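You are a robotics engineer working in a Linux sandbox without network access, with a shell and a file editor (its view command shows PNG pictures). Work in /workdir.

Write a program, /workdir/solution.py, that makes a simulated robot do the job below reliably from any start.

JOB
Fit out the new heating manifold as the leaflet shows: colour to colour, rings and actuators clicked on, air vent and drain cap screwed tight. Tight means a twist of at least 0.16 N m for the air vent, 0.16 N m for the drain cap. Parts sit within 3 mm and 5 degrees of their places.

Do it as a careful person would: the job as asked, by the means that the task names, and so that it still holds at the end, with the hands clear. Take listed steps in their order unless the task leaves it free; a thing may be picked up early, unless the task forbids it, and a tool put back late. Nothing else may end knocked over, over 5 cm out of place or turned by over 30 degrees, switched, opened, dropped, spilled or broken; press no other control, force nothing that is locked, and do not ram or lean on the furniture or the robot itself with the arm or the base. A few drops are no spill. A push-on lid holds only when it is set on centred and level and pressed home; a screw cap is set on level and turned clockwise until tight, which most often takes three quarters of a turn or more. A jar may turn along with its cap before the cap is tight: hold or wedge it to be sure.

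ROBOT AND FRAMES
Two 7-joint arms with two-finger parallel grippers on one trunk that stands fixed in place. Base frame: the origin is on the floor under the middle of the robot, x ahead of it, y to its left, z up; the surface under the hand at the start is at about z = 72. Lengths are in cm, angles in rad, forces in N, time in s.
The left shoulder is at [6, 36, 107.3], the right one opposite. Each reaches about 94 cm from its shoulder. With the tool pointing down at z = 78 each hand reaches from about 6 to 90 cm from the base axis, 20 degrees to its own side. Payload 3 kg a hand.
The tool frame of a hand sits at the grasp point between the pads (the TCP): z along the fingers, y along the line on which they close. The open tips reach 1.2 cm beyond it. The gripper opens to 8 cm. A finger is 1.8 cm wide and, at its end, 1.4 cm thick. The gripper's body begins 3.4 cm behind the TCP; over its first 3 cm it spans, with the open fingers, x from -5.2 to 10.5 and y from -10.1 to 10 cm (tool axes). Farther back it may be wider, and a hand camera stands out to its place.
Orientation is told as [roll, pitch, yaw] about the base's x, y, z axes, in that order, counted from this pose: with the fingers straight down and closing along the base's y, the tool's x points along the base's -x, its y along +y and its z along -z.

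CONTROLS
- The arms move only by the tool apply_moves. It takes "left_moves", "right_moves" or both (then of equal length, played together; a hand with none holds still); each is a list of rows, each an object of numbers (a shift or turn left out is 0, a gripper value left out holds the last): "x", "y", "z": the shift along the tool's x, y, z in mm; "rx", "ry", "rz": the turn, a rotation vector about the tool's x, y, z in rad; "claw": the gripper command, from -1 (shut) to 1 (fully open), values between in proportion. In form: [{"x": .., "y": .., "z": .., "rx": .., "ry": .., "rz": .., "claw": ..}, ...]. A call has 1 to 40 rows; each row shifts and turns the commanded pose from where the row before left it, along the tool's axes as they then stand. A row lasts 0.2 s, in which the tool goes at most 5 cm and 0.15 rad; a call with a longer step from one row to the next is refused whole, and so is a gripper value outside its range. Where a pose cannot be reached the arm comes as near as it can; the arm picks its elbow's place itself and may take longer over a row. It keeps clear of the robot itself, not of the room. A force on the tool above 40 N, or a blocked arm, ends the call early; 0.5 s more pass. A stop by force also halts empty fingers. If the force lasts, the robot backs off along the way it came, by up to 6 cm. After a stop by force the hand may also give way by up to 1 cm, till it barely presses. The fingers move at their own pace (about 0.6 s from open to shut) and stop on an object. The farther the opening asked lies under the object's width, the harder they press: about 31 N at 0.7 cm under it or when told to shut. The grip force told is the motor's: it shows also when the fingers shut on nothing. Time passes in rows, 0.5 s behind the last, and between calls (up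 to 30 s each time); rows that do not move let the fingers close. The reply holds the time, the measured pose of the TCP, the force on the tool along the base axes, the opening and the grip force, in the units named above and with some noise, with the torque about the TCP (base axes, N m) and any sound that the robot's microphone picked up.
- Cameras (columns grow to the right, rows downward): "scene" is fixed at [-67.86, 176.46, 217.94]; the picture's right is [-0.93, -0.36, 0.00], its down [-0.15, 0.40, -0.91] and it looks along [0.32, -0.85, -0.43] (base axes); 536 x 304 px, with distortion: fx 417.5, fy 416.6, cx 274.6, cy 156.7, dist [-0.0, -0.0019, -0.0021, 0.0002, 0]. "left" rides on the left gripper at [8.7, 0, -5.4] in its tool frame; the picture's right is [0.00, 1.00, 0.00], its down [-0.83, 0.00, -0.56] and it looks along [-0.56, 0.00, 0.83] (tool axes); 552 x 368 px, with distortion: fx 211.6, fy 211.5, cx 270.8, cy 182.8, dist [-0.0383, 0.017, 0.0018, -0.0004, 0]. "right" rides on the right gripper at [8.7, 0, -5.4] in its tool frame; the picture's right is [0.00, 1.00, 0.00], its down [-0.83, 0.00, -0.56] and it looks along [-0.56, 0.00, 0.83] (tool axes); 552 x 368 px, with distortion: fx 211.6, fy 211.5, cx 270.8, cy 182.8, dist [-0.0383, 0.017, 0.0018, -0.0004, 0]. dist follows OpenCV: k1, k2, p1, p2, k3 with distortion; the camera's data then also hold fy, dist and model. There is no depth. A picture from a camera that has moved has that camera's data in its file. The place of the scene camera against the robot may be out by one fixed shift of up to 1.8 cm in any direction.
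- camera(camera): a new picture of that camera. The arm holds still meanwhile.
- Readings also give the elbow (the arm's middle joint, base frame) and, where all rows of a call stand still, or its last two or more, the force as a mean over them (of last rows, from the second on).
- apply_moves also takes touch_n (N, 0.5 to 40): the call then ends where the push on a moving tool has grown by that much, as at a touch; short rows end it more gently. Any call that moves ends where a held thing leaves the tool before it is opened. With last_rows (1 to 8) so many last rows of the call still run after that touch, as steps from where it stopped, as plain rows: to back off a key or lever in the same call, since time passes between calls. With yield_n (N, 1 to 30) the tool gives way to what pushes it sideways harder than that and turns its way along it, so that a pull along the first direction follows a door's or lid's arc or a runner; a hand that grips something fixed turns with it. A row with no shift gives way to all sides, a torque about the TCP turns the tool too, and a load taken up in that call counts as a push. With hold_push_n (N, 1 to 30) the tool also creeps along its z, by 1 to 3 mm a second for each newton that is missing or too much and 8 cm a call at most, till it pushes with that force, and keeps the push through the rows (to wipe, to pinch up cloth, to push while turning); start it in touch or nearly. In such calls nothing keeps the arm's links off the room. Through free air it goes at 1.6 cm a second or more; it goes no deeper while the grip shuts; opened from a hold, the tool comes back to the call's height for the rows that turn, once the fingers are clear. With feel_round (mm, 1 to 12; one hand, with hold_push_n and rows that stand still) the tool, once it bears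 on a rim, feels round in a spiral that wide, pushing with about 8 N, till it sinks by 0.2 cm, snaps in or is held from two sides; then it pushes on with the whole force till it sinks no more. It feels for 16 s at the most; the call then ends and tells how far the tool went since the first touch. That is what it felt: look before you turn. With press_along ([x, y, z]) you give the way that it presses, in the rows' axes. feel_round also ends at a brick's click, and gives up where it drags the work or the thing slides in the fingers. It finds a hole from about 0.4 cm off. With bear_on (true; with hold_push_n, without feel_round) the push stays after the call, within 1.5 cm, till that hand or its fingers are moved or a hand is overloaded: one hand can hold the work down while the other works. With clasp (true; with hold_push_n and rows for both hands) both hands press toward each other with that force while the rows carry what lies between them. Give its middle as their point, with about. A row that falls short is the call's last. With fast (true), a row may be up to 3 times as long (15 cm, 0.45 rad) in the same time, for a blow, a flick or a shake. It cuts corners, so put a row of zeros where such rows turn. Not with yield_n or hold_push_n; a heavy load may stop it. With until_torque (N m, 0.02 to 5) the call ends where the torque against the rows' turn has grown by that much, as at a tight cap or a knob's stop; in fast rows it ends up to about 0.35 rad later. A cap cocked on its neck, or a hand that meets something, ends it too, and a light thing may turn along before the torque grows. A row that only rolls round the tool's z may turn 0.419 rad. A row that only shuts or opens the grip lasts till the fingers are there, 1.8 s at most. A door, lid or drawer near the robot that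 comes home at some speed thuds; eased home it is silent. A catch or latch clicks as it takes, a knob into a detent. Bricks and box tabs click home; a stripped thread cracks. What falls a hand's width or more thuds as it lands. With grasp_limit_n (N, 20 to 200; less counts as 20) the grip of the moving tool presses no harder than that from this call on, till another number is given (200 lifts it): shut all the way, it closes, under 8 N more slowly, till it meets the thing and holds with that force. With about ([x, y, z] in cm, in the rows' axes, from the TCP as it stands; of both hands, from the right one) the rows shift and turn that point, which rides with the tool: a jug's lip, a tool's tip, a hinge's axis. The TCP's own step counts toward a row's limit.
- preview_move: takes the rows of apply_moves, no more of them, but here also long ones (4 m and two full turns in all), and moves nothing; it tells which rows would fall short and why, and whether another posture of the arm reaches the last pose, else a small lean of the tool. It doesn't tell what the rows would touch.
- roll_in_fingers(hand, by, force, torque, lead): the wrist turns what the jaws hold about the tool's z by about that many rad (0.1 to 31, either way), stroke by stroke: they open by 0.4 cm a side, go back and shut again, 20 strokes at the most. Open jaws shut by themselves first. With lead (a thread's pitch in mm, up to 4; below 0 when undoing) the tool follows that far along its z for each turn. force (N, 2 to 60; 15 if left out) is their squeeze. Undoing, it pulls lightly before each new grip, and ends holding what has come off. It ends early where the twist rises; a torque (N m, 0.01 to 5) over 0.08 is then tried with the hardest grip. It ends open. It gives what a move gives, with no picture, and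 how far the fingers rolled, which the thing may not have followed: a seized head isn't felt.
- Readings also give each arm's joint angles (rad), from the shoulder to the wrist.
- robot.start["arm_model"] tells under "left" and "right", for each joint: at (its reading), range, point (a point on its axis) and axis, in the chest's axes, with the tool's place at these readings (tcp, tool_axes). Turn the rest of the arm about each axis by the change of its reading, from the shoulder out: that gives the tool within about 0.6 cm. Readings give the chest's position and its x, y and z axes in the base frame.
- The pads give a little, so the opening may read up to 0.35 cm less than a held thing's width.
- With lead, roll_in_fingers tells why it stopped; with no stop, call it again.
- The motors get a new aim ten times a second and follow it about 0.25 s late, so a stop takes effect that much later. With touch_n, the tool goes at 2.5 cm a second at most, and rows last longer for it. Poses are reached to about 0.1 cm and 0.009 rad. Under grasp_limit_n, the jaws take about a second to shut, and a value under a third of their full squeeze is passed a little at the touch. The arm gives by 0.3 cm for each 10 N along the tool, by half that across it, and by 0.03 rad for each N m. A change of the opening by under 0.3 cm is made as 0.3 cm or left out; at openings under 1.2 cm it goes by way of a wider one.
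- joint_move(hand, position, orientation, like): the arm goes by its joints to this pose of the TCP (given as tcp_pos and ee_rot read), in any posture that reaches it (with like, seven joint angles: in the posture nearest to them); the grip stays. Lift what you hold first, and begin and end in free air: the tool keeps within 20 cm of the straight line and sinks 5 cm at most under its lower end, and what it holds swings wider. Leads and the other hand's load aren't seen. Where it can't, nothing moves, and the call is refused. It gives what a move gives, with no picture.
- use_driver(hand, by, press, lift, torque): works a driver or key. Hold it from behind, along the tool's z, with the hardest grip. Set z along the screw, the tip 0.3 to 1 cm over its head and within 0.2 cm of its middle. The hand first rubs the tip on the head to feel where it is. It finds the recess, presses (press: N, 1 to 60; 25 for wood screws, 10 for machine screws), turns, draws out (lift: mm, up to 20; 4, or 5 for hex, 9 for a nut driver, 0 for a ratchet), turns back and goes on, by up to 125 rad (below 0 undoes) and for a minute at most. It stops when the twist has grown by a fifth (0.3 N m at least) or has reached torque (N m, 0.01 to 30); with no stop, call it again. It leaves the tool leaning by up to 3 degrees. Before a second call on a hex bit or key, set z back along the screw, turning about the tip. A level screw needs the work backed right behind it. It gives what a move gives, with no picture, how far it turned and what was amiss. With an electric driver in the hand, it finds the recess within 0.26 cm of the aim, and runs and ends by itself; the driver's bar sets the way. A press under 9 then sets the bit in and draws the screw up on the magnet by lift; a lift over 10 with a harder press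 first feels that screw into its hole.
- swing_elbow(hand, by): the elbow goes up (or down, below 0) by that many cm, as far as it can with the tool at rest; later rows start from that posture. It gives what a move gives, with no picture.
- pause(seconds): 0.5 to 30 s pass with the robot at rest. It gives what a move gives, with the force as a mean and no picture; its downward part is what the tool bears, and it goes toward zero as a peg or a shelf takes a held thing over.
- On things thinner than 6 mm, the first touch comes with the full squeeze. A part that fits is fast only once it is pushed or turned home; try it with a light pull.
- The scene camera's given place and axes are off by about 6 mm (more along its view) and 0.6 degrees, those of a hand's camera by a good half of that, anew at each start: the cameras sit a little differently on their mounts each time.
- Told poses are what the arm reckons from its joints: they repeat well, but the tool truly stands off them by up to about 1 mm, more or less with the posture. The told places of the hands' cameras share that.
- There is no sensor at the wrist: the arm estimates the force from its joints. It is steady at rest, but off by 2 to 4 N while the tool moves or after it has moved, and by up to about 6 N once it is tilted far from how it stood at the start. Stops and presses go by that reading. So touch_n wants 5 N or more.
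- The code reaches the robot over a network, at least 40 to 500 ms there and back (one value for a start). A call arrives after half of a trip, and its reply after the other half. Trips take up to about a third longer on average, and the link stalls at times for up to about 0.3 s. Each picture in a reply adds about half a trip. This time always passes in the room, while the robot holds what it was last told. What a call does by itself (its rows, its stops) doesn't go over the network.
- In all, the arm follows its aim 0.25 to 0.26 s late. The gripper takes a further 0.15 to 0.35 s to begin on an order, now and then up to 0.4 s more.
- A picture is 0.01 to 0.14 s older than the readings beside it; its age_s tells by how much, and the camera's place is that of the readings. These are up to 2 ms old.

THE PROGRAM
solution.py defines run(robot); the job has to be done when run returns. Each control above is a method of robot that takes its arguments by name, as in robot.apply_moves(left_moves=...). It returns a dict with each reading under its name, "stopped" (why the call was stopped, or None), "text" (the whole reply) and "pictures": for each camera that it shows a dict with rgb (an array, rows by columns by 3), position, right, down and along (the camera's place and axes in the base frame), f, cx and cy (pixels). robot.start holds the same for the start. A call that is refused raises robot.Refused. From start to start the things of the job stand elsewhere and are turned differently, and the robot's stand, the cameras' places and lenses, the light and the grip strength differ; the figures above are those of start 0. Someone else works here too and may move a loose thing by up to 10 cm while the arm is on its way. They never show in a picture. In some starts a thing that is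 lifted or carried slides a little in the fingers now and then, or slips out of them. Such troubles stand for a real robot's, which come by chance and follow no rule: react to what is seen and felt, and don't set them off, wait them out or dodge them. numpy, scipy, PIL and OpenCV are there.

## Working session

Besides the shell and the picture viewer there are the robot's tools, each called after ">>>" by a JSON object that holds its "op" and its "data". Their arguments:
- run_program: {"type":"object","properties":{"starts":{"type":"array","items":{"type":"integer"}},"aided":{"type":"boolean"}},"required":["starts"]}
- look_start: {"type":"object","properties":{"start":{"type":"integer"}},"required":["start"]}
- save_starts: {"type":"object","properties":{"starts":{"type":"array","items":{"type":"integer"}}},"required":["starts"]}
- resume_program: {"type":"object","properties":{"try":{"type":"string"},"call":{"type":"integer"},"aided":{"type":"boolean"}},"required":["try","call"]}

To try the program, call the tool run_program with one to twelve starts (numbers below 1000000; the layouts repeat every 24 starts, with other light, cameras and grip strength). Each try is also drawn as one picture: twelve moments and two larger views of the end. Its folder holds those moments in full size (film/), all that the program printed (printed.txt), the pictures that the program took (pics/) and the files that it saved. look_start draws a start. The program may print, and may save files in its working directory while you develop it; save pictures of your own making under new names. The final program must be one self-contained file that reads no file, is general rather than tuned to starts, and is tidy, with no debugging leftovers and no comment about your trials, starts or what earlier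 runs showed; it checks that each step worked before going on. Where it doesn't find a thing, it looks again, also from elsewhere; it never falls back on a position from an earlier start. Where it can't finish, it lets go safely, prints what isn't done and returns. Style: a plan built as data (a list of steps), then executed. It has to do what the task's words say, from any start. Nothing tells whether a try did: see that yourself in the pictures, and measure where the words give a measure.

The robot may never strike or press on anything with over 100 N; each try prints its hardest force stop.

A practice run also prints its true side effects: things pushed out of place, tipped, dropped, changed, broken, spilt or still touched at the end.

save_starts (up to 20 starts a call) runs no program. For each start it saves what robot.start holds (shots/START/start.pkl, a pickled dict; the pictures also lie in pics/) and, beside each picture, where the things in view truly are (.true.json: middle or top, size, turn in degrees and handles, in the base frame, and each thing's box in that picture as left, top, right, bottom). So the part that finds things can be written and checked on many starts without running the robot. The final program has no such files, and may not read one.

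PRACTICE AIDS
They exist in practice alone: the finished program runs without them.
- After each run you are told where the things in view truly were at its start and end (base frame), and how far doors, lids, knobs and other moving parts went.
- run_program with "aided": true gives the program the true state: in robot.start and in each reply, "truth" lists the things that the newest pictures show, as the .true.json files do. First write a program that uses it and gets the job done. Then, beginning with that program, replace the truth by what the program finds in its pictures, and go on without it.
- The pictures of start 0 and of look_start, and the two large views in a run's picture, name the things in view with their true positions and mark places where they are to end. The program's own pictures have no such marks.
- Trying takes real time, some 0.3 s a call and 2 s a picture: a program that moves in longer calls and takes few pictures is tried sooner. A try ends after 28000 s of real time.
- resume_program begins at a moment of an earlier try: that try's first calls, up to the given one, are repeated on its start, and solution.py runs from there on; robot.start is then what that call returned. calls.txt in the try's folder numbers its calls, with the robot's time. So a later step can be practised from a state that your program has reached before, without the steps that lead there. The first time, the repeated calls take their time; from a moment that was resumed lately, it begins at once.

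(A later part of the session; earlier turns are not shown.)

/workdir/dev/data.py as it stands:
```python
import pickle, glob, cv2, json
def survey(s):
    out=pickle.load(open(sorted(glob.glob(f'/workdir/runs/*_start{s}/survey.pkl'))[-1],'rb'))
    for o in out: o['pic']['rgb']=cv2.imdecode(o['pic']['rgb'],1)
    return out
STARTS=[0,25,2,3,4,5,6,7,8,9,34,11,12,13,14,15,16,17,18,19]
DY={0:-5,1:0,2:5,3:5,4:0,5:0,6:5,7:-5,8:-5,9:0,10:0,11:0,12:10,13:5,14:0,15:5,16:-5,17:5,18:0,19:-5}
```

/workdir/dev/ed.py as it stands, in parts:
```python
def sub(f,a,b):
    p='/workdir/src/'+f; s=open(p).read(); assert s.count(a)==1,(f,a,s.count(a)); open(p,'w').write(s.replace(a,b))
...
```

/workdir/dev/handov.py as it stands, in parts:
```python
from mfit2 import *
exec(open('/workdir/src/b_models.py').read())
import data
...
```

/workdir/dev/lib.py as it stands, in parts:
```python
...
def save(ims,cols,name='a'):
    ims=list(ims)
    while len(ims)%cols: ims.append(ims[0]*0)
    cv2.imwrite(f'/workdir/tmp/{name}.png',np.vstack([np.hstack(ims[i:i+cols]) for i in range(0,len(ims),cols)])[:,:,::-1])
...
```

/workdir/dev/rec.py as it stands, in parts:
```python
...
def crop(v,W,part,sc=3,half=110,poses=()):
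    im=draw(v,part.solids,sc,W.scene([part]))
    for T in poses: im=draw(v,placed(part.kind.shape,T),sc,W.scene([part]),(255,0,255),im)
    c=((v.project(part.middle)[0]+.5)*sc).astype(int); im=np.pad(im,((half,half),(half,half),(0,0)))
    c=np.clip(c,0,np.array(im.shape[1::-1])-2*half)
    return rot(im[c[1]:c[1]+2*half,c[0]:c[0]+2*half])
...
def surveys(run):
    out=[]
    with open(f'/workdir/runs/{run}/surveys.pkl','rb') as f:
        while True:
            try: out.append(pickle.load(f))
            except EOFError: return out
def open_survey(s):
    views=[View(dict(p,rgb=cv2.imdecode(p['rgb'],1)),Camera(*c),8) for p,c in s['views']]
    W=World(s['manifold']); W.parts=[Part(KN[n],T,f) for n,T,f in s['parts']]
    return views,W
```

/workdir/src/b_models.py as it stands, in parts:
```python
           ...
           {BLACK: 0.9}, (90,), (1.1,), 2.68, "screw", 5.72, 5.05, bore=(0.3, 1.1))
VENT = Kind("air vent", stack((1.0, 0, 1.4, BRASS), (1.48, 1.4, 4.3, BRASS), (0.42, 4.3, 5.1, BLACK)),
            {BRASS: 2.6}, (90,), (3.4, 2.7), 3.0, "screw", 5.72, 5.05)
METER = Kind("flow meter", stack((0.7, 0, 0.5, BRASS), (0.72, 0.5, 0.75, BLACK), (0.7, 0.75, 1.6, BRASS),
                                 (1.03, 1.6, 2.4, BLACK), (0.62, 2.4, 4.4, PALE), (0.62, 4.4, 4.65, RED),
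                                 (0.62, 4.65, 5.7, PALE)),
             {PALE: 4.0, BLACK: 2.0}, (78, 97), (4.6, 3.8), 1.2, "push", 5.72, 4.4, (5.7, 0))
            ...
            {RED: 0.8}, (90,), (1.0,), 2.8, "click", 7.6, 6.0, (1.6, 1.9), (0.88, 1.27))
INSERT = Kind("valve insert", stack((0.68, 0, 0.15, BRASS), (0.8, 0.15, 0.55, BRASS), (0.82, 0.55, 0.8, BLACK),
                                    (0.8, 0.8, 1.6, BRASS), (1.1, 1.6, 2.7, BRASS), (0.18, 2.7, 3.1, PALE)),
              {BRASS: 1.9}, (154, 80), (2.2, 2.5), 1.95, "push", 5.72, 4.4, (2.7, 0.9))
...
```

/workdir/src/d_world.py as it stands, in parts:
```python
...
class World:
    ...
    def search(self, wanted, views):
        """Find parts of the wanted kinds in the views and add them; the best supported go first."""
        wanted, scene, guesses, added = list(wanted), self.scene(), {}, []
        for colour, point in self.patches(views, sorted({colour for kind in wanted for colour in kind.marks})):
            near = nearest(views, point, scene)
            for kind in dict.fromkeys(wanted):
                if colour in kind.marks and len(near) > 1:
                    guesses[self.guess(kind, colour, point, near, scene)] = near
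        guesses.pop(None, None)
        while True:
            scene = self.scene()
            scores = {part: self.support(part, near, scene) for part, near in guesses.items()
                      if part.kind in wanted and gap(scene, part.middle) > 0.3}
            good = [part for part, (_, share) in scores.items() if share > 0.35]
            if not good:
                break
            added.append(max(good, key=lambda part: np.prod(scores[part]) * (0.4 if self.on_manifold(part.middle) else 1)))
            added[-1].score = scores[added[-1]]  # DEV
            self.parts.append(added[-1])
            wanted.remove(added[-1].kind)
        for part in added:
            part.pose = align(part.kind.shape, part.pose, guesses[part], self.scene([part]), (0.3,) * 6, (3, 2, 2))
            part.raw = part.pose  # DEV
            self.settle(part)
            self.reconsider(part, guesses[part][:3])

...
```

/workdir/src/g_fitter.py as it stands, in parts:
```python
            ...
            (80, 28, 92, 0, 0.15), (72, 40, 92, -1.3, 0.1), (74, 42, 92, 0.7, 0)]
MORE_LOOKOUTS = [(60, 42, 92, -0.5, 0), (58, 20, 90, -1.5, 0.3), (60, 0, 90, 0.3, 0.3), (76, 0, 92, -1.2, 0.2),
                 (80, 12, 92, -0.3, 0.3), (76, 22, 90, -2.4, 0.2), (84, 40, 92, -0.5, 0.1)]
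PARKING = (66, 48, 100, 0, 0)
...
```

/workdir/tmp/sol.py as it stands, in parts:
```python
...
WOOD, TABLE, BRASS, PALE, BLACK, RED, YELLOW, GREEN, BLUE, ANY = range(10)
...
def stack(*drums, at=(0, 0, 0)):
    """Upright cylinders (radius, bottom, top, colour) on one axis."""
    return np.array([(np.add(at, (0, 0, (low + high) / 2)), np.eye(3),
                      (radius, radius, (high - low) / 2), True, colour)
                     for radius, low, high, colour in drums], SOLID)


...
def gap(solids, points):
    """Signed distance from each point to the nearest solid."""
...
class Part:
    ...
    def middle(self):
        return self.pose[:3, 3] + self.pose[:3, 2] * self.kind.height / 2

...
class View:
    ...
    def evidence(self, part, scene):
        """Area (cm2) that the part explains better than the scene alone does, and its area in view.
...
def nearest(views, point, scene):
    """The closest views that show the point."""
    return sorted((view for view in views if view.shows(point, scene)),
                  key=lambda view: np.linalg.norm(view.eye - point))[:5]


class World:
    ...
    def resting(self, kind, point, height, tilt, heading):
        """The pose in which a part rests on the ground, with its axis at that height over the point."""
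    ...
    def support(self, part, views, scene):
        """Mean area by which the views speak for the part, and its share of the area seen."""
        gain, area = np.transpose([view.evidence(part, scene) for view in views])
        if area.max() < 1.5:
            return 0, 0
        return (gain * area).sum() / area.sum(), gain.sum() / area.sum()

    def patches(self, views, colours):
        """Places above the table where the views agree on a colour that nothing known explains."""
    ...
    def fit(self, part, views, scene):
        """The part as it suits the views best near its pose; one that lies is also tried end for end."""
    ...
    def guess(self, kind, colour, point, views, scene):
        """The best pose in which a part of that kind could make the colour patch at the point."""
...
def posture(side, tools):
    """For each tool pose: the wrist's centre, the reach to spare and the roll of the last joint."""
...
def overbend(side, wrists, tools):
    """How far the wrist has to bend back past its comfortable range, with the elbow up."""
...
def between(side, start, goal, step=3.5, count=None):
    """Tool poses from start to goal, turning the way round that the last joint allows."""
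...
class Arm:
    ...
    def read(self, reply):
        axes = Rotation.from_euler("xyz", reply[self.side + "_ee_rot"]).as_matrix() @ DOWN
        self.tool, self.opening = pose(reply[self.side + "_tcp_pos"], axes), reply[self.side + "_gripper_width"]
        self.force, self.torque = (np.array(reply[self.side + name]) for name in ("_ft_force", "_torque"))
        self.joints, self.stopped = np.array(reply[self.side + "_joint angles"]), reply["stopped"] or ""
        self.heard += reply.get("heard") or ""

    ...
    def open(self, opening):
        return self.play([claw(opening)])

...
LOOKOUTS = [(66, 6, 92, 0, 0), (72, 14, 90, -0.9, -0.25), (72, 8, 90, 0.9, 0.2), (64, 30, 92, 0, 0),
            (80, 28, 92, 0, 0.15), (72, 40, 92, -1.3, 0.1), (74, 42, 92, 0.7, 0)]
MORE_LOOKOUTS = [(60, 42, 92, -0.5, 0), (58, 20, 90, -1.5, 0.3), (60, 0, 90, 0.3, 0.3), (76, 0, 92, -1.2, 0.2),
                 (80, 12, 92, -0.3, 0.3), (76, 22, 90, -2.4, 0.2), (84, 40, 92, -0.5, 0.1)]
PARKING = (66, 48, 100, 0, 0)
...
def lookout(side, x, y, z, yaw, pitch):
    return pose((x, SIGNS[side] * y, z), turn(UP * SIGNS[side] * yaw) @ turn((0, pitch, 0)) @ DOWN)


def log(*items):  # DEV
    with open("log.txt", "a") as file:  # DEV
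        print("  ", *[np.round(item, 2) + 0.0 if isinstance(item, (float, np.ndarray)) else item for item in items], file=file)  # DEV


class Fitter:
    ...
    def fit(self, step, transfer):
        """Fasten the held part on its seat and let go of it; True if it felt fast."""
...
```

```bash
cd /workdir && grep -n "blue thermometer" runs/024_start54/log.txt | cut -c1-200 | head -12; grep -n "survey\|!!\|gone" runs/024_start54/log.txt | cut -c1-200 | head -30
```

```text
2:   survey [78.8   4.59 72.9 ] missing ['blue thermometer']
23:   survey [78.8   4.55 72.91] missing ['blue thermometer']
107:   survey [78.8   4.5  72.91] missing ['blue thermometer']
110:   survey [78.8   4.5  72.92] missing ['blue thermometer']
127:   survey [78.78  4.49 72.93] missing ['blue thermometer']
135:   survey [78.78  4.49 72.92] missing ['blue thermometer']
137:   survey [78.78  4.49 72.92] missing ['blue thermometer']
308:   !! blue thermometer no blue thermometer can be taken [82.93 17.98 82.46] calls 1038
310:   on seat? blue thermometer [-0.48  0.05] 0.46
311:   survey [78.84  4.5  72.93] missing ['blue thermometer']
313:   on seat? blue thermometer [-0.41  0.07] 0.25
314:   survey [78.84  4.5  72.93] missing ['blue thermometer']
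2:   survey [78.8   4.59 72.9 ] missing ['blue thermometer']
23:   survey [78.8   4.55 72.91] missing ['blue thermometer']
104:   !! flow meter the part slipped out of the fingers [ 77.97 -18.1   83.4 ] calls 352
107:   survey [78.8   4.5  72.91] missing ['blue thermometer']
110:   survey [78.8   4.5  72.92] missing ['blue thermometer']
124:   !! flow meter the part slipped out of the fingers [ 83.   -14.37  88.48] calls 456
127:   survey [78.78  4.49 72.93] missing ['blue thermometer']
129:   !! flow meter the arm was stopped on its way: stopped in row 14 (right hand): the arm was blocked; the commanded pose is now the measured one [ 79.39 -21.12  90.2 ] calls 499
135:   survey [78.78  4.49 72.92] missing ['blue thermometer']
137:   survey [78.78  4.49 72.92] missing ['blue thermometer']
308:   !! blue thermometer no blue thermometer can be taken [82.93 17.98 82.46] calls 1038
311:   survey [78.84  4.5  72.93] missing ['blue thermometer']
314:   survey [78.84  4.5  72.93] missing ['blue thermometer']
315:   !! blue thermometer no blue thermometer can be taken [ 84.04 -40.04  91.97] calls 1099
318:   survey [78.84  4.51 72.92] missing ['blue thermometer']
321:   survey [78.85  4.5  72.92] missing ['blue thermometer']
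322:   !! blue thermometer no blue thermometer can be taken [84.05 40.02 91.99] calls 1158
325:   survey [78.85  4.5  72.92] missing ['blue thermometer']
328:   survey [78.85  4.5  72.92] missing ['blue thermometer']
329:   !! blue thermometer no blue thermometer can be taken [ 83.89 -40.    91.88] calls 1217
332:   survey [78.84  4.5  72.92] missing ['blue thermometer']
335:   survey [78.85  4.5  72.92] missing ['blue thermometer']
336:   !! blue thermometer no blue thermometer can be taken [84.06 40.02 92.08] calls 1276
```

```bash
cd /workdir && python3 - <<'E'
import glob,re
for f in sorted(glob.glob('runs/*/log.txt')):
    L=open(f).read().split('\n')
    n=sum('grip ' in l and ' of ' in l for l in L)
    for i,l in enumerate(L):
        if '!!' in l and 'slipped' in l:
            name=l.split('!! ')[1].split(' the part')[0]
            j=max(k for k in range(i) if '>>' in L[k])
            new=[m for m in L[i:i+12] if 'new '+name in m]
            print(f[5:-8],n,'|',L[j].strip()[3:85],'|',[m.split()[0] for m in L[j+1:i]],l[l.find('['):l.find(']')+1],'|',new[0].strip()[4+len(name):][:34] if new else None)
E
```

```text
017_start0 39 | valve insert left [67.65 17.58 74.45] fit [74.89  2.14 77.3 ] 0.3 lean 0.26 0.26 c | ['pick', 'grip'] [67.59 17.72 82.59] |  [69.94 16.32 73.97] 80.0 [3.45 0.
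017_start0 39 | valve insert left [63.28 -0.18 73.97] set down [63.22 -6.22 72.89] 4.66 lean 27.5  | ['pick', 'grip'] [62.78 -2.85 82.26] |  [63.07  3.66 73.97] 80.0 [3.16 0.
017_start0 39 | green actuator right [ 84.96 -41.54  75.49] fit [74.76 -7.87 77.99] 0.1 lean 7.5 7 | ['pick', 'grip'] [ 78.8  -21.24  88.39] |  [ 83.48 -24.31  74.77] 90.0 [16.9
019_start28 25 | valve insert left [66.66 23.17 74.45] fit [74.87  7.01 77.34] 0.3 lean 0.26 0.26 c | ['pick', 'grip'] [70.51 15.5  82.69] |  [68.19 21.56 74.01] 80.0 [3.66 0.
019_start28 25 | valve insert left [64.79  5.98 74.02] set down [63.38 11.99 72.94] 4.66 lean 27.5  | ['pick', 'grip'] [63.72  6.53 82.39] |  [62.84  6.11 73.65] 75.18 [2.4  0
019_start29 28 | valve insert left [86.33 24.65 74.45] fit [74.73 -3.05 77.35] 1.09 lean 15.0 15.0  | ['pick', 'grip'] [86.12 24.69 84.98] |  [87.82 27.14 74.02] 80.0 [3.41 0.
019_start30 27 | air vent left [63.97 15.54 74.38] set down [63.28 15.55 72.9 ] 5.87 lean 44.98 45. | ['pick', 'grip'] [63.03 15.51 83.49] |  [69.   14.89 74.38] 90.0 [11.18  
019_start30 27 | valve insert left [65.81 31.73 74.45] fit [74.8  11.92 77.29] 0.3 lean 0.26 0.26 c | ['pick', 'grip'] [65.75 31.82 82.72] |  [67.82 30.39 73.97] 80.0 [3.3  0.
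019_start35 3 | air vent left [63.31 13.54 74.38] set down [63.33  5.97 72.9 ] 5.2 lean 45.0 45.0  | ['pick', 'grip'] [62.52 12.34 83.54] | None
022_start32 16 | flip locking ring left [67.45 26.59 74.35] 1.57 [65.38 29.54 72.9 ] 5.76 | ['twisted', 'untwisted', 'pick', 'grip']  | None
022_start32 16 | flip drain cap right [ 72.79 -35.85  73.8 ] 3.14 [ 72.39 -34.46  74.7 ] 1.16 | ['twisted', 'untwisted', 'pick', 'bore', 'grip']  | None
022_start32 16 | flow meter left [60.98 -4.96 75.75] fit [82.94  2.01 77.3 ] 1.55 lean 22.5 22.5 ca | ['pick', 'grip'] [67.68 -2.47 83.6 ] |  [66.52 -4.34 73.87] 97.0 [5.68 0.
022_start32 16 | flow meter right [67.02 -5.42 75.79] fit [83.57 -3.93 77.34] 1.36 lean 22.5 22.5 c | ['twisted', 'untwisted', 'pick', 'grip'] [68.12 -5.35 82.62] |  [66.72 -5.23 75.79] 0.0 [3.8  0.6
023_start32 33 | air vent right [ 82.19 -36.24  74.38] set down [ 65.86 -20.83  74.38] 9.84 lean 7. | ['pick', 'grip'] [ 78.79 -33.45  81.75] |  [ 79.87 -34.64  74.38] 90.0 [10.7
024_start36 24 | air vent left [ 67.62 -19.03  74.38] set down [67.33 -6.53 72.9 ] 8.79 lean 37.48  | ['pick', 'grip'] [ 67.11 -14.84  81.57] |  [ 66.91 -15.27  75.45] 0.0 [8.75 
024_start40 22 | red actuator left [66.32  1.   74.78] fit [74.86  2.03 78.02] 3.78 lean 45.0 45.0  | ['pick', 'grip'] [70.26  1.36 86.1 ] | None
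024_start54 26 | flow meter right [ 78.19 -17.94  75.75] fit [82.8   1.96 77.31] 1.89 lean 22.5 22. | ['pick', 'grip'] [ 77.97 -18.1   83.4 ] |  [ 78.77 -18.7   75.71] 24.33 [4.3
024_start54 26 | flow meter right [ 83.63 -26.94  75.75] fit [82.71 -3.   77.33] 1.45 lean 15.0 15. | ['pick', 'grip'] [ 83.   -14.37  88.48] |  [ 82.99 -17.04  75.75] 0.0 [4.03 
024_start57 31 | yellow actuator right [ 74.22 -29.52  75.5 ] fit [74.73  1.88 78.03] 1.04 lean 7.5 | ['pick', 'grip'] [ 74.25 -27.03  80.09] |  [ 74.19 -29.47  75.5 ] 0.0 [12.15
024_start57 31 | green actuator right [ 84.92 -36.63  75.5 ] fit [74.46 -3.11 78.02] 1.15 lean 7.5  | ['pick', 'grip'] [ 81.94 -27.47  80.95] |  [ 80.64 -25.73  75.5 ] 180.0 [13.
```

```bash
cd /workdir/dev && cat lib.py | head -60; cat > t27.py <<'E'
from rec import *
run=sys.argv[1]; S=surveys(run); s=S[int(sys.argv[2])]; views,W=open_survey(s)
pt=np.array(list(map(float,sys.argv[4:7]))); kind=KN[sys.argv[3]]
scene=W.scene(); near=nearest(views,pt,scene)
print(len(views),len(near),[np.linalg.norm(v.eye-pt).round(1) for v in near])
for colour,point in W.patches(views,sorted(kind.marks)):
    if np.linalg.norm(point-pt)<5:
        n=nearest(views,point,scene); g=W.guess(kind,colour,point,n,scene)
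        print(colour,point,g and (g.middle.round(2),np.degrees(g.tilt),W.support(g,n,scene)))
p=Part(kind,W.resting(kind,pt,kind.height/2,0,0))
gain,p=W.fit(p,near,scene); print(gain,p.middle,W.support(p,near,scene))
for v in near: print(v.evidence(p,scene), v.camera.wood)
save([crop(v,W,p,4,130) for v in near],3)
E
export OMP_NUM_THREADS=1; python3 t27.py 024_start54 1 "blue thermometer" 71.4 41.6 74.3
```

```text
import sys,glob,types,pickle,time
sys.path.insert(0,'/workdir/dev')
src=''.join(open(f).read() for f in sorted(glob.glob('/workdir/src/[a-z]_*.py')))
open('/workdir/tmp/sol.py','w').write(src)
sys.path.insert(0,'/workdir/tmp')
from sol import *
import data
MOUNT=pose((8.7,0,-5.4),np.stack([[0,1,0],[-0.829,0,-0.559],[-0.559,0,0.829]],1))
COL=np.array([(200,150,90),(90,130,110),(255,140,0),(230,230,230),(20,20,20),(255,0,0),(255,255,0),(0,200,0),(0,0,255),(255,0,255)])
def classim(v):
    o=v.odds.astype('f4'); o[...,ANY]=1-o.sum(-1); return cv2.rotate(np.clip(o@COL,0,255).astype('u1'),cv2.ROTATE_180)
def save(ims,cols,name='a'):
    ims=list(ims)
    while len(ims)%cols: ims.append(ims[0]*0)
    cv2.imwrite(f'/workdir/tmp/{name}.png',np.vstack([np.hstack(ims[i:i+cols]) for i in range(0,len(ims),cols)])[:,:,::-1])
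def draw(v,S,sc=2,scene=None,col=(0,255,255),im=None):
    if im is None: im=cv2.resize(v.rgb.clip(0,255).astype('u1'),None,fx=sc,fy=sc,interpolation=cv2.INTER_CUBIC)
    if not len(S): return im
    eye=v.eye; P,T,o=edges(S,eye,.1); ray=unit(P-eye); side=unit(np.cross(ray,T))/211*.7; A=join([S,v.hand]+([scene] if scene is not None else []))
    a=cast(A,eye,unit(ray+side))[1]; b=cast(A,eye,unit(ray-side))[1]
    uv,ins=v.project(P); ok=((a==o)|(b==o))&(a!=b)&ins
    q=((uv[ok]+.5)*sc).astype(int); im[q[:,1],q[:,0]]=col
    return im
def rot(im): return cv2.rotate(im,cv2.ROTATE_180)
def views_of(s):
    S=data.survey(s); V={}
    for h in ('right','left'):
        P=[o['pic'] for o in S if o['hand']==h]; cam=Camera(MOUNT); cam.wood=wood_tone(P[:3]); V[h]=[View(p,cam,8) for p in P]
    return S,V
import sol
sol.log=lambda *a: print('     LOG',*[np.round(i,2) if isinstance(i,(float,np.ndarray)) else i for i in a]) if a[0] in ('reconsidered',) else None
World.point=lambda self,x,y,z=0: within(self.manifold,np.array([x,y,z]))
28 5 [np.float64(23.6), np.float64(24.3), np.float64(24.6), np.float64(27.4), np.float64(28.7)]
3 [71.2895189  41.55126753 75.81451902] (array([71.37, 41.64, 74.33]), np.float64(1.1501991084910006), (np.float64(8.781151354327985), np.float64(0.7764717829613339)))
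8 [70.7896995  40.55117725 74.21451902] None
8.795089129383479 [71.37254864 41.64434459 74.3259546 ] (np.float64(8.795089129383479), np.float64(0.7776722077831091))
[ 8.44555929 11.87381891] [0.35478845 0.12753792 5.0925345 ]
[ 8.5484492  10.19169456] [0.35478845 0.12753792 5.0925345 ]
[ 8.50596775 11.82434466] [0.35478845 0.12753792 5.0925345 ]
[ 9.31744095 11.57697343] [0.35478845 0.12753792 5.0925345 ]
[ 9.15921712 11.08223098] [0.35478845 0.12753792 5.0925345 ]
```

```bash
cd /workdir && sed -n 120,140p runs/024_start54/log.txt | cut -c1-220; cat dev/t25.py; cat dev/t26.py; cat dev/t24.py; cat dev/t2all.sh
```

```text
   seated 0.34 proud -0.1
   >> flow meter right [ 83.63 -26.94  75.75] fit [82.71 -3.   77.33] 1.45 lean 15.0 15.0 calls 445
   pick 0.72 0.66 shift [-0.09 -0.11  0.  ] tilt [0. 0. 0.] q [-0.1   1.07  0.26  1.14  0.03  0.87 -1.29]
   grip 1.22 of 1.2 off [ 0.02 -0.01  0.02] F [-0.8 -2.2  1.2]
   !! flow meter the part slipped out of the fingers [ 83.   -14.37  88.48] calls 456
   outline 0.77 [ 0.04 -0.02 -0.01]
   on seat? flow meter [-0.35  0.15] 0.27
   survey [78.78  4.49 72.93] missing ['blue thermometer']
     new flow meter [ 82.99 -17.04  75.75] 0.0 [4.03 0.6 ]
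   !! flow meter the arm was stopped on its way: stopped in row 14 (right hand): the arm was blocked; the commanded pose is now the measured one [ 79.39 -21.12  90.2 ] calls 499
   twisted right [ 0.18  1.47  1.52  0.11 -1.67  1.88 -2.09]
   untwisted [-0.17  1.29  1.14  0.76 -1.17  1.75 -1.85] 
   twisted right [-1.33  0.81  1.38  1.86 -0.85  1.24  0.32]
   untwisted [-0.2   0.26  0.    1.92  0.    0.97 -0.2 ] 
   outline 0.76 [0. 0. 0.]
   survey [78.78  4.49 72.92] missing ['blue thermometer']
   outline 0.79 [0. 0. 0.]
   survey [78.78  4.49 72.92] missing ['blue thermometer']
   >> flow meter right [ 82.97 -17.06  75.75] fit [82.76 -3.02 77.32] 1.16 lean 15.0 15.0 calls 562
   pick 0.8 0.69 shift [-0.1  -0.06  0.  ] tilt [0. 0. 0.] q [-0.05  1.08  0.39  1.18 -0.19  0.76 -0.82]
   grip 1.22 of 1.2 off [-0.02  0.01 -0.01] F [-0.8 -1.3  0. ]
# first hold after each grip: mean shift in the tool frame per kind
from rec import *
import collections
def holds(pattern='024*'):
    out=collections.defaultdict(list)
    for d in sorted(glob.glob('/workdir/runs/'+pattern)):
        R=records(os.path.basename(d))
        for a,b in zip(R,R[1:]):
            if a['what']=='pick' and b['what']=='hold': b['run']=os.path.basename(d); b['pick']=a; out[b['kind'].split()[-1]].append(b)
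    return out
def stats(rs,name=''):
    rows=[]
    for r in rs:
        v,W,p=unpack(r); e=p.pose; share=W.track(p,v,HELD)
        h=unit((e[:3,3]-v.eye)*(1,1,0)); s=np.cross(UP,h); d=p.pose[:3,3]-e[:3,3]; t=p.pose[:3,2]-e[:3,2]
        rows.append((d@h,d@s,d[2],t@h,t@s))
    rows=np.array(rows); print(name,len(rows),'foot away,side,up,tilt away,side: median',np.median(rows,0).round(3),'mad',(1.48*np.median(abs(rows-np.median(rows,0)),0)).round(3),'max',abs(rows).max(0).round(2)); return rows
if __name__=='__main__':
    H=holds()
    for k,rs in H.items():
        stats([r for r in rs if r['expected'][2,2]>0.95 and r['expected'][2,3]>78],k+' seat')
        rs=[r for r in rs if r['expected'][2,2]>0.95 and r['expected'][2,3]<78]
        if rs: stats(rs,k+' down')
# mean edge offset (cm, outward positive) per model feature at the expected hold
from t25 import *
def features(rs,kind,pick=False):
    acc=collections.defaultdict(list)
    for r in rs:
        v,W,p=unpack(r['pick'] if pick else r); p.kind=kind
        if pick:
            if p.tilt>.1: continue
            W.track(p,v,RESTING)
        else: p.pose=align(kind.shape,p.pose,[v],W.scene([p]),(.004,.004,.004,.001,.001,.001),(5,3))
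        f=v.edge_offsets(p.solids,W.scene([p]),5); L=within(np.linalg.inv(p.pose),f[:,:3]); eye=within(np.linalg.inv(p.pose),v.eye)
        per=collections.defaultdict(list)
        for l,row in zip(L,f):
            if row[7]<0.15: continue
            rad=round(math.hypot(l[0],l[1]),2); n=row[3:6]@p.pose[:3,:3]; ends={round(z,2) for s in kind.shape for z in (s['at'][2]-s['half'][2],s['at'][2]+s['half'][2])}
            radial=unit(l*(1,1,0)); c=radial@unit(eye*(1,1,0))
            if round(l[2],2) in ends and abs(l[2]-round(l[2],2))<1e-6:
                if abs(c)>0.7: per[('rim',round(l[2],2),rad,'near' if c>0 else 'far')].append(row[6]/n[2])
            else: per[('side',round(l[2]*2)/2,rad,'')].append((row[6]/(n@radial),np.cross(radial,eye)[2]>0))
        for k,x in per.items():
            if k[0]=='side':
                x=np.array(x); a,b=x[x[:,1]>0,0],x[x[:,1]==0,0]
                if len(a) and len(b): acc[k].append((np.median(a)+np.median(b))/2)
            else: acc[k].append(np.median(x))
    for k in sorted(acc):
        x=np.array(acc[k])
        if len(x)>2: print('  ',k[0],float(k[1]),float(k[2]),k[3],len(x),'%.3f +- %.3f'%(np.median(x),1.48*np.median(abs(x-np.median(x)))))
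if __name__=='__main__':
    H=holds()
    for k,kind in (('vent',VENT),('meter',METER),('insert',INSERT)):
        rs=[r for r in H[k] if r['expected'][2,2]>0.95]
        print(k,'hold'); features(rs,kind); print(k,'pick'); features(rs,kind,True)
import glob,re,collections,sys
st=collections.defaultdict(list)
for f in sorted(glob.glob('/workdir/runs/%s*/log.txt'%sys.argv[1])):
    cur=None
    for l in open(f):
        l=l.strip()
        if l.startswith('>>'):
            kind=l.split()[2]; cur=dict(f=f[14:26],kind=kind,t=[],h=[],felt=0,s=[],n=0); st[kind].append(cur)
        elif cur is not None:
            if l.startswith('touch'): cur['t'].append(l[6:l.find(' F')])
            if l.startswith('hold'): cur['h'].append(l[5:l.find(' q ')])
            if l.startswith('seated'): cur['s'].append(l.split()[-1])
            if l.startswith('stroke'): cur['n']+=1
            if l.startswith('felt'): cur['felt']+=1
for k,v in st.items():
    v=[c for c in v if c['t']]
    print(k,len(v),'multi',sum(len(c['t'])>1 for c in v),'three+',sum(len(c['t'])>2 for c in v),'felt',sum(c['felt']>0 for c in v))
for c in st[sys.argv[2]]:
    if c['t']: print(c['f'],c['t'][:2],c['h'][0],c['s'],c['n'])
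cd /workdir/dev; export OMP_NUM_THREADS=1
python3 t2.py 0 3 4 7 9 11 2 5 6 8 > ../tmp/o1 2>&1 & sleep 2; python3 t2.py 13 15 16 17 25 34 12 14 18 19 > ../tmp/o2 2>&1; wait; cat ../tmp/o1 ../tmp/o2 | grep -v "no truth.* \(air vent\|drain cap\|locking ring\|blue act\)"
```

```bash
cd /workdir && cat src/a_solids.py
```

```text
import math
from dataclasses import dataclass, field, replace
from functools import lru_cache
from itertools import product

import cv2
import numpy as np
from scipy import ndimage
from scipy.spatial.transform import Rotation

# ---------------------------------------------------------------- solids

WOOD, TABLE, BRASS, PALE, BLACK, RED, YELLOW, GREEN, BLUE, ANY = range(10)
SOLID = np.dtype([("at", float, 3), ("axes", float, (3, 3)), ("half", float, 3),
                  ("round", bool), ("colour", int)])
UP = np.array([0.0, 0.0, 1.0])


def first(items):
    return items[0]


def unit(v):
    return v / np.linalg.norm(v, axis=-1, keepdims=True)


def turn(vector):
    return Rotation.from_rotvec(vector).as_matrix()


def turn_vector(matrix):
    return Rotation.from_matrix(matrix).as_rotvec()


def pose(at=(0, 0, 0), axes=np.eye(3)):
    matrix = np.eye(4)
    matrix[:3, :3], matrix[:3, 3] = axes, at
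    return matrix


def within(frame, points):
    """Points given in a frame's axes, in the base frame."""
    return points @ frame[:3, :3].T + frame[:3, 3]


def raised(where, by):
    return pose(UP * by) @ where


def nudged(where, step, pivot):
    """A pose shifted and turned about the pivot by the six numbers of a step."""
    return pose(pivot + step[:3], turn(step[3:])) @ pose(-pivot) @ where


def onto(source, target):
    """The smallest motion that lays one part pose's foot and axis on another's."""
    cross = np.cross(source[:3, 2], target[:3, 2])
    angle = math.atan2(np.linalg.norm(cross), source[:3, 2] @ target[:3, 2])
    return pose(target[:3, 3], turn(cross / np.sinc(angle / np.pi))) @ pose(-source[:3, 3])


def box(x, y, z, colour):
    """A box between the (low, high) bounds on each axis."""
    low, high = np.transpose([x, y, z])
    return np.array([((low + high) / 2, np.eye(3), abs(high - low) / 2, False, colour)], SOLID)


def stack(*drums, at=(0, 0, 0)):
    """Upright cylinders (radius, bottom, top, colour) on one axis."""
    return np.array([(np.add(at, (0, 0, (low + high) / 2)), np.eye(3),
                      (radius, radius, (high - low) / 2), True, colour)
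                     for radius, low, high, colour in drums], SOLID)


def join(groups):
    return np.concatenate([np.zeros(0, SOLID), *groups])


def placed(solids, where):
    moved = solids.copy()
    moved["at"], moved["axes"] = within(where, solids["at"]), where[:3, :3] @ solids["axes"]
    return moved


def cast(solids, eye, rays):
    """Distance to the first solid along each unit ray, and its index (-1 for none)."""
    distance, index = np.full(len(rays), np.inf), np.full(len(rays), -1)
    if not len(solids) or not len(rays):
        return distance, index
    offset = solids["at"] - eye
    clear = (offset ** 2).sum(1) - (solids["half"] ** 2).sum(1)
    ray, k = np.nonzero(rays @ offset.T > np.where(clear > 0, np.sqrt(abs(clear)), -np.inf))
    axes, half, is_round = solids["axes"][k], solids["half"][k], solids["round"][k]
    o = -np.einsum("ni,nij->nj", offset, solids["axes"])[k]
    d = np.einsum("ni,nij->nj", rays[ray], axes) + 1e-12
    enter, leave = -o / d - half / abs(d), -o / d + half / abs(d)
    a, b = d[:, 0] ** 2 + d[:, 1] ** 2, o[:, 0] * d[:, 0] + o[:, 1] * d[:, 1]
    square = b * b - a * (o[:, 0] ** 2 + o[:, 1] ** 2 - half[:, 0] ** 2)
    root = np.sign(square) * np.sqrt(abs(square))
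    near = np.maximum(enter[:, 2], np.where(is_round, (-b - root) / a, np.maximum(enter[:, 0], enter[:, 1])))
    far = np.minimum(leave[:, 2], np.where(is_round, (-b + root) / a, np.minimum(leave[:, 0], leave[:, 1])))
    hits = np.flatnonzero((near < far) & (near > 0))
    hits = hits[np.argsort(-near[hits])]
    distance[ray[hits]], index[ray[hits]] = near[hits], k[hits]
    return distance, index


def gap(solids, points):
    """Signed distance from each point to the nearest solid."""
    nearest = np.full(points.shape[:-1], np.inf)
    for solid in solids:
        local = abs((points - solid["at"]) @ solid["axes"])
        if solid["round"]:
            local[..., 0], local[..., 1] = np.hypot(local[..., 0], local[..., 1]), -np.inf
        out = local - solid["half"]
        outside = np.sqrt((np.maximum(out, 0) ** 2).sum(-1))
        nearest = np.minimum(nearest, outside + np.minimum(out.max(-1), 0))
    return nearest


def skin(solids, spacing):
    """Points all over the solids' surfaces."""
    points = []
    for solid in solids:
        grid = np.meshgrid(*[np.linspace(-1, 1, int(2 * half / spacing) + 2) for half in solid["half"]])
        grid = np.stack(grid, -1).reshape(-1, 3)
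        grid = grid[abs(grid).max(1) == 1]
        if solid["round"]:
            grid[:, :2] /= np.maximum(1, np.hypot(grid[:, :1], grid[:, 1:2]))
        points.append(grid * solid["half"] @ solid["axes"].T + solid["at"])
    return np.concatenate(points)


def edges(solids, eye, spacing):
    """Points on the solids' rims, corners and silhouettes, with tangent and solid index."""
    points, tangents, owners = [], [], []
    for k, solid in enumerate(solids):
        half, lines, local = solid["half"], [], []
        if solid["round"]:
            angle = np.linspace(0, 2 * np.pi, max(8, int(6.3 * half[0] / spacing)), endpoint=False)
            cos, sin, zero = np.cos(angle), np.sin(angle), 0 * angle
            for end in (-1, 1):
                local.append((np.c_[cos, sin, zero + end], np.c_[-sin, cos, zero]))
            x, y, _ = (eye - solid["at"]) @ solid["axes"]
            if math.hypot(x, y) > half[0]:
                sides = math.atan2(y, x) + np.array([-1, 1]) * math.acos(half[0] / math.hypot(x, y))
                lines = [((math.cos(side), math.sin(side), 0), 2) for side in sides]
        else:
            lines = [(np.roll((0, i, j), axis), axis) for axis in range(3) for i in (-1, 1) for j in (-1, 1)]
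        for middle, axis in lines:
            count = int(min(2 * half[axis] / spacing, 60))
            along = np.tile(np.eye(3)[axis], (count, 1))
            local.append((middle + along * ((2 * np.arange(count)[:, None] + 1) / max(count, 1) - 1), along))
        for at, along in local:
            points.append(at * half @ solid["axes"].T + solid["at"])
            tangents.append(along @ solid["axes"].T)
            owners.append(np.full(len(at), k))
    return np.concatenate(points), np.concatenate(tangents), np.concatenate(owners)

Context 6: bore test calibrated, push verified (023). Batch 024: 8/12; fails: 40 actuator to floor, 41 actuator rolled to (77.7,-52.9), 42 free_hand endless recursion, 54 thermometer in holder cannot be taken
```

```bash
cd /workdir/dev && cp -r ../src ../tmp/src_v5 && export OMP_NUM_THREADS=1 && python3 - <<'E'
from lib import *
L=LOOKOUTS+MORE_LOOKOUTS
prev=lookout('left',*PARKING)
for l in L+[PARKING]:
    t=lookout('left',*l); way=between('left',prev,t); w,s,r=posture('left',way)
    print(l,'spare',s[-1].round(1),'min on way',s.min().round(1),'roll',r[-1].round(2),'overbend',overbend('left',w,way).max().round(2)); prev=t
E
grep -h -c "twisted" ../runs/024*/log.txt; grep -h "twisted" ../runs/024*/log.txt | head -40; python3 t25.py
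```

```text
(66, 6, 92, 0, 0) spare 13.4 min on way 13.4 roll 0.46 overbend 0.0
(72, 14, 90, -0.9, -0.25) spare 15.2 min on way 13.4 roll -0.63 overbend 0.0
(72, 8, 90, 0.9, 0.2) spare 7.7 min on way 7.7 roll 1.26 overbend 0.0
(64, 30, 92, 0, 0) spare 22.1 min on way 7.7 roll 0.1 overbend 0.0
(80, 28, 92, 0, 0.15) spare 2.8 min on way 2.8 roll 0.11 overbend 0.0
(72, 40, 92, -1.3, 0.1) spare 13.9 min on way 2.8 roll -1.34 overbend 0.0
(74, 42, 92, 0.7, 0) spare 12.2 min on way 12.2 roll 0.61 overbend 0.0
(60, 42, 92, -0.5, 0) spare 26.0 min on way 12.2 roll -0.61 overbend 0.0
(58, 20, 90, -1.5, 0.3) spare 23.6 min on way 23.6 roll -1.13 overbend 0.0
(60, 0, 90, 0.3, 0.3) spare 11.4 min on way 11.4 roll 0.85 overbend 0.0
(76, 0, 92, -1.2, 0.2) spare -1.5 min on way -1.5 roll -0.71 overbend 0.0
(80, 12, 92, -0.3, 0.3) spare -3.9 min on way -3.9 roll 0.01 overbend 0.0
(76, 22, 90, -2.4, 0.2) spare 11.6 min on way -3.9 roll -2.15 overbend 0.0
(84, 40, 92, -0.5, 0.1) spare 0.5 min on way 0.5 roll -0.54 overbend 0.0
(66, 48, 100, 0, 0) spare 17.8 min on way 0.5 roll -0.2 overbend 0.0
0
0
0
0
2
4
2
2
4
2
6
2
   twisted right [-1.3   0.71  1.3   1.87 -0.74  1.17  0.26]
   untwisted [-0.19  0.26 -0.01  1.91  0.    0.97 -0.21] 
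   twisted right [-1.05  0.42  0.94  1.9  -0.39  1.01  0.06]
   untwisted [-0.2   0.26  0.    1.91  0.01  0.97 -0.21] 
   twisted right [-1.08  0.43  0.98  1.91 -0.42  1.02  0.08]
   untwisted [-0.2   0.26  0.    1.92  0.    0.96 -0.19] 
   twisted right [ 0.77  0.5  -1.09  1.9   0.52  1.06 -0.53]
   untwisted [-0.2   0.26  0.    1.92  0.01  0.96 -0.21] 
   twisted left [-1.17  0.5   1.09  1.89 -0.51  1.06  0.14]
   untwisted [-0.2   0.26  0.    1.91 -0.01  0.97 -0.19] 
   twisted left [-1.19  0.53  1.13  1.89 -0.54  1.08  0.16]
   untwisted [-0.19  0.26  0.    1.92  0.    0.97 -0.2 ] 
   twisted left [ 0.73  0.46 -1.03  1.9   0.46  1.03 -0.5 ]
   untwisted [-0.19  0.26  0.    1.92  0.    0.96 -0.2 ] 
   twisted left [-1.16  0.48  1.08  1.9  -0.48  1.05  0.13]
   untwisted [-0.2   0.25  0.    1.93  0.    0.96 -0.2 ] 
   twisted right [ 0.18  1.47  1.52  0.11 -1.67  1.88 -2.09]
   untwisted [-0.17  1.29  1.14  0.76 -1.17  1.75 -1.85] 
   twisted right [-1.33  0.81  1.38  1.86 -0.85  1.24  0.32]
   untwisted [-0.2   0.26  0.    1.92  0.    0.97 -0.2 ] 
   twisted left [-1.14  0.47  1.06  1.91 -0.47  1.04  0.12]
   untwisted [-0.19  0.25 -0.01  1.92  0.    0.97 -0.19] 
   twisted left [-1.03  0.4   0.92  1.9  -0.37  1.02  0.05]
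   untwisted [-0.2   0.26  0.    1.91  0.    0.97 -0.2 ] 
cap seat 12 foot away,side,up,tilt away,side: median [ 0.009  0.033 -0.01  -0.002 -0.001] mad [0.011 0.021 0.033 0.003 0.001] max [0.04 0.08 0.09 0.01 0.  ]
vent seat 14 foot away,side,up,tilt away,side: median [-0.174  0.045  0.124  0.011  0.002] mad [0.085 0.031 0.037 0.006 0.008] max [0.28 0.12 0.2  0.04 0.02]
vent down 8 foot away,side,up,tilt away,side: median [-0.078  0.037  0.044 -0.004 -0.004] mad [0.124 0.008 0.074 0.01  0.006] max [0.17 0.11 0.2  0.01 0.01]
meter seat 44 foot away,side,up,tilt away,side: median [ 0.253  0.001 -0.074 -0.033  0.004] mad [0.062 0.05  0.034 0.009 0.007] max [0.38 0.1  0.47 0.05 0.02]
ring seat 44 foot away,side,up,tilt away,side: median [-0.003  0.028  0.029  0.     0.001] mad [0.02  0.027 0.048 0.005 0.004] max [0.05 0.08 0.14 0.02 0.01]
ring down 17 foot away,side,up,tilt away,side: median [-0.005  0.029  0.017 -0.002 -0.002] mad [0.027 0.029 0.062 0.005 0.004] max [0.08 0.09 0.19 0.02 0.01]
insert seat 44 foot away,side,up,tilt away,side: median [ 0.098  0.021 -0.072  0.008  0.004] mad [0.048 0.044 0.09  0.007 0.009] max [0.17 0.08 0.32 0.02 0.03]
insert down 6 foot away,side,up,tilt away,side: median [ 0.178  0.016 -0.127 -0.     0.001] mad [0.194 0.038 0.142 0.012 0.007] max [0.42 0.07 0.39 0.02 0.02]
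actuator seat 36 foot away,side,up,tilt away,side: median [ 0.049  0.022  0.012 -0.013 -0.   ] mad [0.055 0.039 0.069 0.011 0.008] max [0.29 0.11 0.46 0.07 0.02]
actuator down 4 foot away,side,up,tilt away,side: median [-0.114  0.032  0.113  0.014 -0.003] mad [0.073 0.03  0.117 0.006 0.003] max [0.24 0.06 0.21 0.05 0.  ]
thermometer seat 17 foot away,side,up,tilt away,side: median [-0.017  0.011  0.059 -0.007  0.004] mad [0.052 0.026 0.083 0.008 0.006] max [0.08 0.14 0.16 0.05 0.03]
thermometer down 1 foot away,side,up,tilt away,side: median [-0.055  0.027  0.266  0.007  0.002] mad [0. 0. 0. 0. 0.] max [0.05 0.03 0.27 0.01 0.  ]
```

```bash
cd /workdir/dev && export OMP_NUM_THREADS=1 && python3 - <<'E'
from ed import *
sub('g_fitter.py','''(76, 0, 92, -1.2, 0.2),
                 (80, 12, 92, -0.3, 0.3), (76, 22, 90, -2.4, 0.2), (84, 40, 92, -0.5, 0.1)]''','''(72, 2, 92, -1.2, 0.1),
                 (76, 14, 92, -0.3, 0.15), (76, 22, 90, -2.4, 0.2), (81, 40, 92, -0.5, 0.1)]''')
sub('d_world.py','''if part.kind in wanted and gap(scene, part.middle) > 0.3}''','''if part.kind in wanted and gap(scene[scene["colour"] != WOOD], part.middle) > 0.3}''')
sub('b_models.py','''stack((1.0, 0, 1.4, BRASS), (1.48, 1.4, 4.3, BRASS), (0.42, 4.3, 5.1, BLACK))''','''stack((1.09, 0, 1.4, BRASS), (1.45, 1.4, 3.3, BRASS), (1.55, 3.3, 4.3, BRASS), (0.48, 4.3, 5.1, BLACK))''')
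sub('b_models.py','''stack((0.7, 0, 0.5, BRASS), (0.72, 0.5, 0.75, BLACK), (0.7, 0.75, 1.6, BRASS),
                                 (1.03, 1.6, 2.4, BLACK), (0.62, 2.4, 4.4, PALE), (0.62, 4.4, 4.65, RED),
                                 (0.62, 4.65, 5.7, PALE))''','''stack((0.58, 0, 0.15, BRASS), (0.68, 0.15, 0.55, BRASS), (0.69, 0.55, 0.82, BLACK),
                                 (0.68, 0.82, 1.66, BRASS), (1.01, 1.66, 2.4, BLACK), (0.65, 2.4, 4.36, PALE),
                                 (0.65, 4.36, 4.61, RED), (0.65, 4.61, 5.7, PALE))''')
sub('b_models.py','''stack((0.68, 0, 0.15, BRASS), (0.8, 0.15, 0.55, BRASS), (0.82, 0.55, 0.8, BLACK),
                                    (0.8, 0.8, 1.6, BRASS), (1.1, 1.6, 2.7, BRASS), (0.18, 2.7, 3.1, PALE))''','''stack((0.66, 0, 0.2, BRASS), (0.78, 0.2, 0.55, BRASS), (0.79, 0.55, 0.82, BLACK),
                                    (0.78, 0.82, 1.6, BRASS), (1.08, 1.6, 2.6, BRASS), (0.18, 2.6, 3.1, PALE))''')
E
python3 t25.py | grep "vent\|meter\|insert" & python3 t26.py > ../tmp/o1; wait; awk '/pick/{f=0} /hold/{f=1} f' ../tmp/o1
```

```text
vent seat 14 foot away,side,up,tilt away,side: median [-0.175  0.023  0.12   0.014  0.005] mad [0.072 0.034 0.038 0.008 0.007] max [0.26 0.08 0.16 0.03 0.01]
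vent down 8 foot away,side,up,tilt away,side: median [-0.061  0.049 -0.081  0.003 -0.007] mad [0.1   0.024 0.155 0.011 0.007] max [0.13 0.1  0.23 0.02 0.01]
meter seat 44 foot away,side,up,tilt away,side: median [ 0.053  0.001 -0.019 -0.007  0.005] mad [0.046 0.044 0.035 0.009 0.008] max [0.16 0.1  0.42 0.03 0.02]
insert seat 44 foot away,side,up,tilt away,side: median [-0.009  0.023  0.016  0.006  0.002] mad [0.041 0.038 0.057 0.005 0.007] max [0.12 0.09 0.15 0.02 0.03]
insert down 6 foot away,side,up,tilt away,side: median [ 0.073  0.021 -0.092  0.022  0.007] mad [0.047 0.021 0.066 0.014 0.008] max [0.16 0.04 0.18 0.04 0.02]
thermometer seat 17 foot away,side,up,tilt away,side: median [-0.017  0.011  0.059 -0.007  0.004] mad [0.052 0.026 0.083 0.006 0.006] max [0.08 0.14 0.16 0.05 0.03]
thermometer down 1 foot away,side,up,tilt away,side: median [-0.055  0.027  0.266  0.007  0.002] mad [0. 0. 0. 0. 0.] max [0.05 0.03 0.27 0.01 0.  ]
vent hold
   rim 0.0 1.09 near 19 -0.057 +- 0.064
   rim 1.4 1.45 near 14 -0.054 +- 0.032
   rim 4.3 0.48 near 17 0.102 +- 0.067
   rim 4.3 1.55 far 16 0.090 +- 0.083
   rim 4.3 1.55 near 9 0.024 +- 0.194
   rim 5.1 0.48 far 14 0.117 +- 0.053
   rim 5.1 0.48 near 13 0.073 +- 0.073
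   side 0.0 1.09  15 -0.004 +- 0.016
   side 0.5 1.09  10 0.001 +- 0.008
   side 1.0 1.09  4 0.011 +- 0.005
   side 1.5 1.45  7 0.005 +- 0.016
   side 2.0 1.45  6 0.001 +- 0.009
   side 2.5 1.45  5 0.001 +- 0.010
   side 4.5 0.48  18 0.005 +- 0.011
   side 5.0 0.48  21 0.008 +- 0.007
meter hold
   rim 0.0 0.58 near 7 0.072 +- 0.043
   rim 0.15 0.68 near 12 0.064 +- 0.082
   rim 0.55 0.68 near 44 0.036 +- 0.039
   rim 0.55 0.69 near 44 0.038 +- 0.032
   rim 0.82 0.68 far 12 -0.002 +- 0.044
   rim 0.82 0.68 near 44 -0.004 +- 0.040
   rim 0.82 0.69 near 44 0.000 +- 0.045
   rim 1.66 1.01 far 29 0.036 +- 0.066
   rim 1.66 1.01 near 44 0.008 +- 0.046
   rim 2.4 0.65 near 44 0.024 +- 0.044
   rim 2.4 1.01 far 4 0.024 +- 0.100
   rim 4.36 0.65 far 12 -0.048 +- 0.045
   rim 4.36 0.65 near 44 0.002 +- 0.040
   rim 4.61 0.65 near 44 -0.023 +- 0.037
   rim 5.7 0.65 far 5 -0.023 +- 0.109
   side 0.0 0.68  38 -0.042 +- 0.035
   side 0.5 0.68  16 -0.013 +- 0.035
   side 0.5 0.69  33 0.004 +- 0.022
   side 1.0 0.68  35 -0.001 +- 0.020
   side 1.5 0.68  5 0.073 +- 0.061
   side 1.5 1.01  38 0.005 +- 0.015
   side 2.0 1.01  40 0.008 +- 0.017
   side 2.5 0.65  42 0.004 +- 0.009
   side 2.5 1.01  39 0.011 +- 0.021
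   side 3.0 0.65  4 -0.006 +- 0.018
insert hold
   rim 0.0 0.66 near 7 0.109 +- 0.111
   rim 0.2 0.78 far 4 -0.020 +- 0.053
   rim 0.2 0.78 near 5 0.035 +- 0.084
   rim 0.55 0.78 near 48 0.018 +- 0.076
   rim 0.55 0.79 far 4 -0.069 +- 0.048
   rim 0.55 0.79 near 48 0.028 +- 0.080
   rim 0.82 0.78 near 48 -0.013 +- 0.073
   rim 0.82 0.79 near 48 -0.005 +- 0.071
   rim 1.6 1.08 far 3 0.037 +- 0.005
   rim 1.6 1.08 near 45 -0.012 +- 0.136
   rim 2.6 0.18 far 5 -0.102 +- 0.074
   rim 2.6 0.18 near 49 0.046 +- 0.085
   rim 2.6 1.08 far 50 -0.006 +- 0.082
   rim 2.6 1.08 near 6 -0.039 +- 0.076
   rim 3.1 0.18 far 41 0.044 +- 0.054
   side 0.5 0.78  13 -0.047 +- 0.032
   side 0.5 0.79  12 -0.008 +- 0.024
   side 1.0 0.78  9 0.006 +- 0.008
   side 1.5 0.78  5 0.001 +- 0.009
   side 1.5 1.08  3 0.028 +- 0.018
   side 2.5 0.18  36 -0.023 +- 0.048
   side 3.0 0.18  44 -0.011 +- 0.030
```

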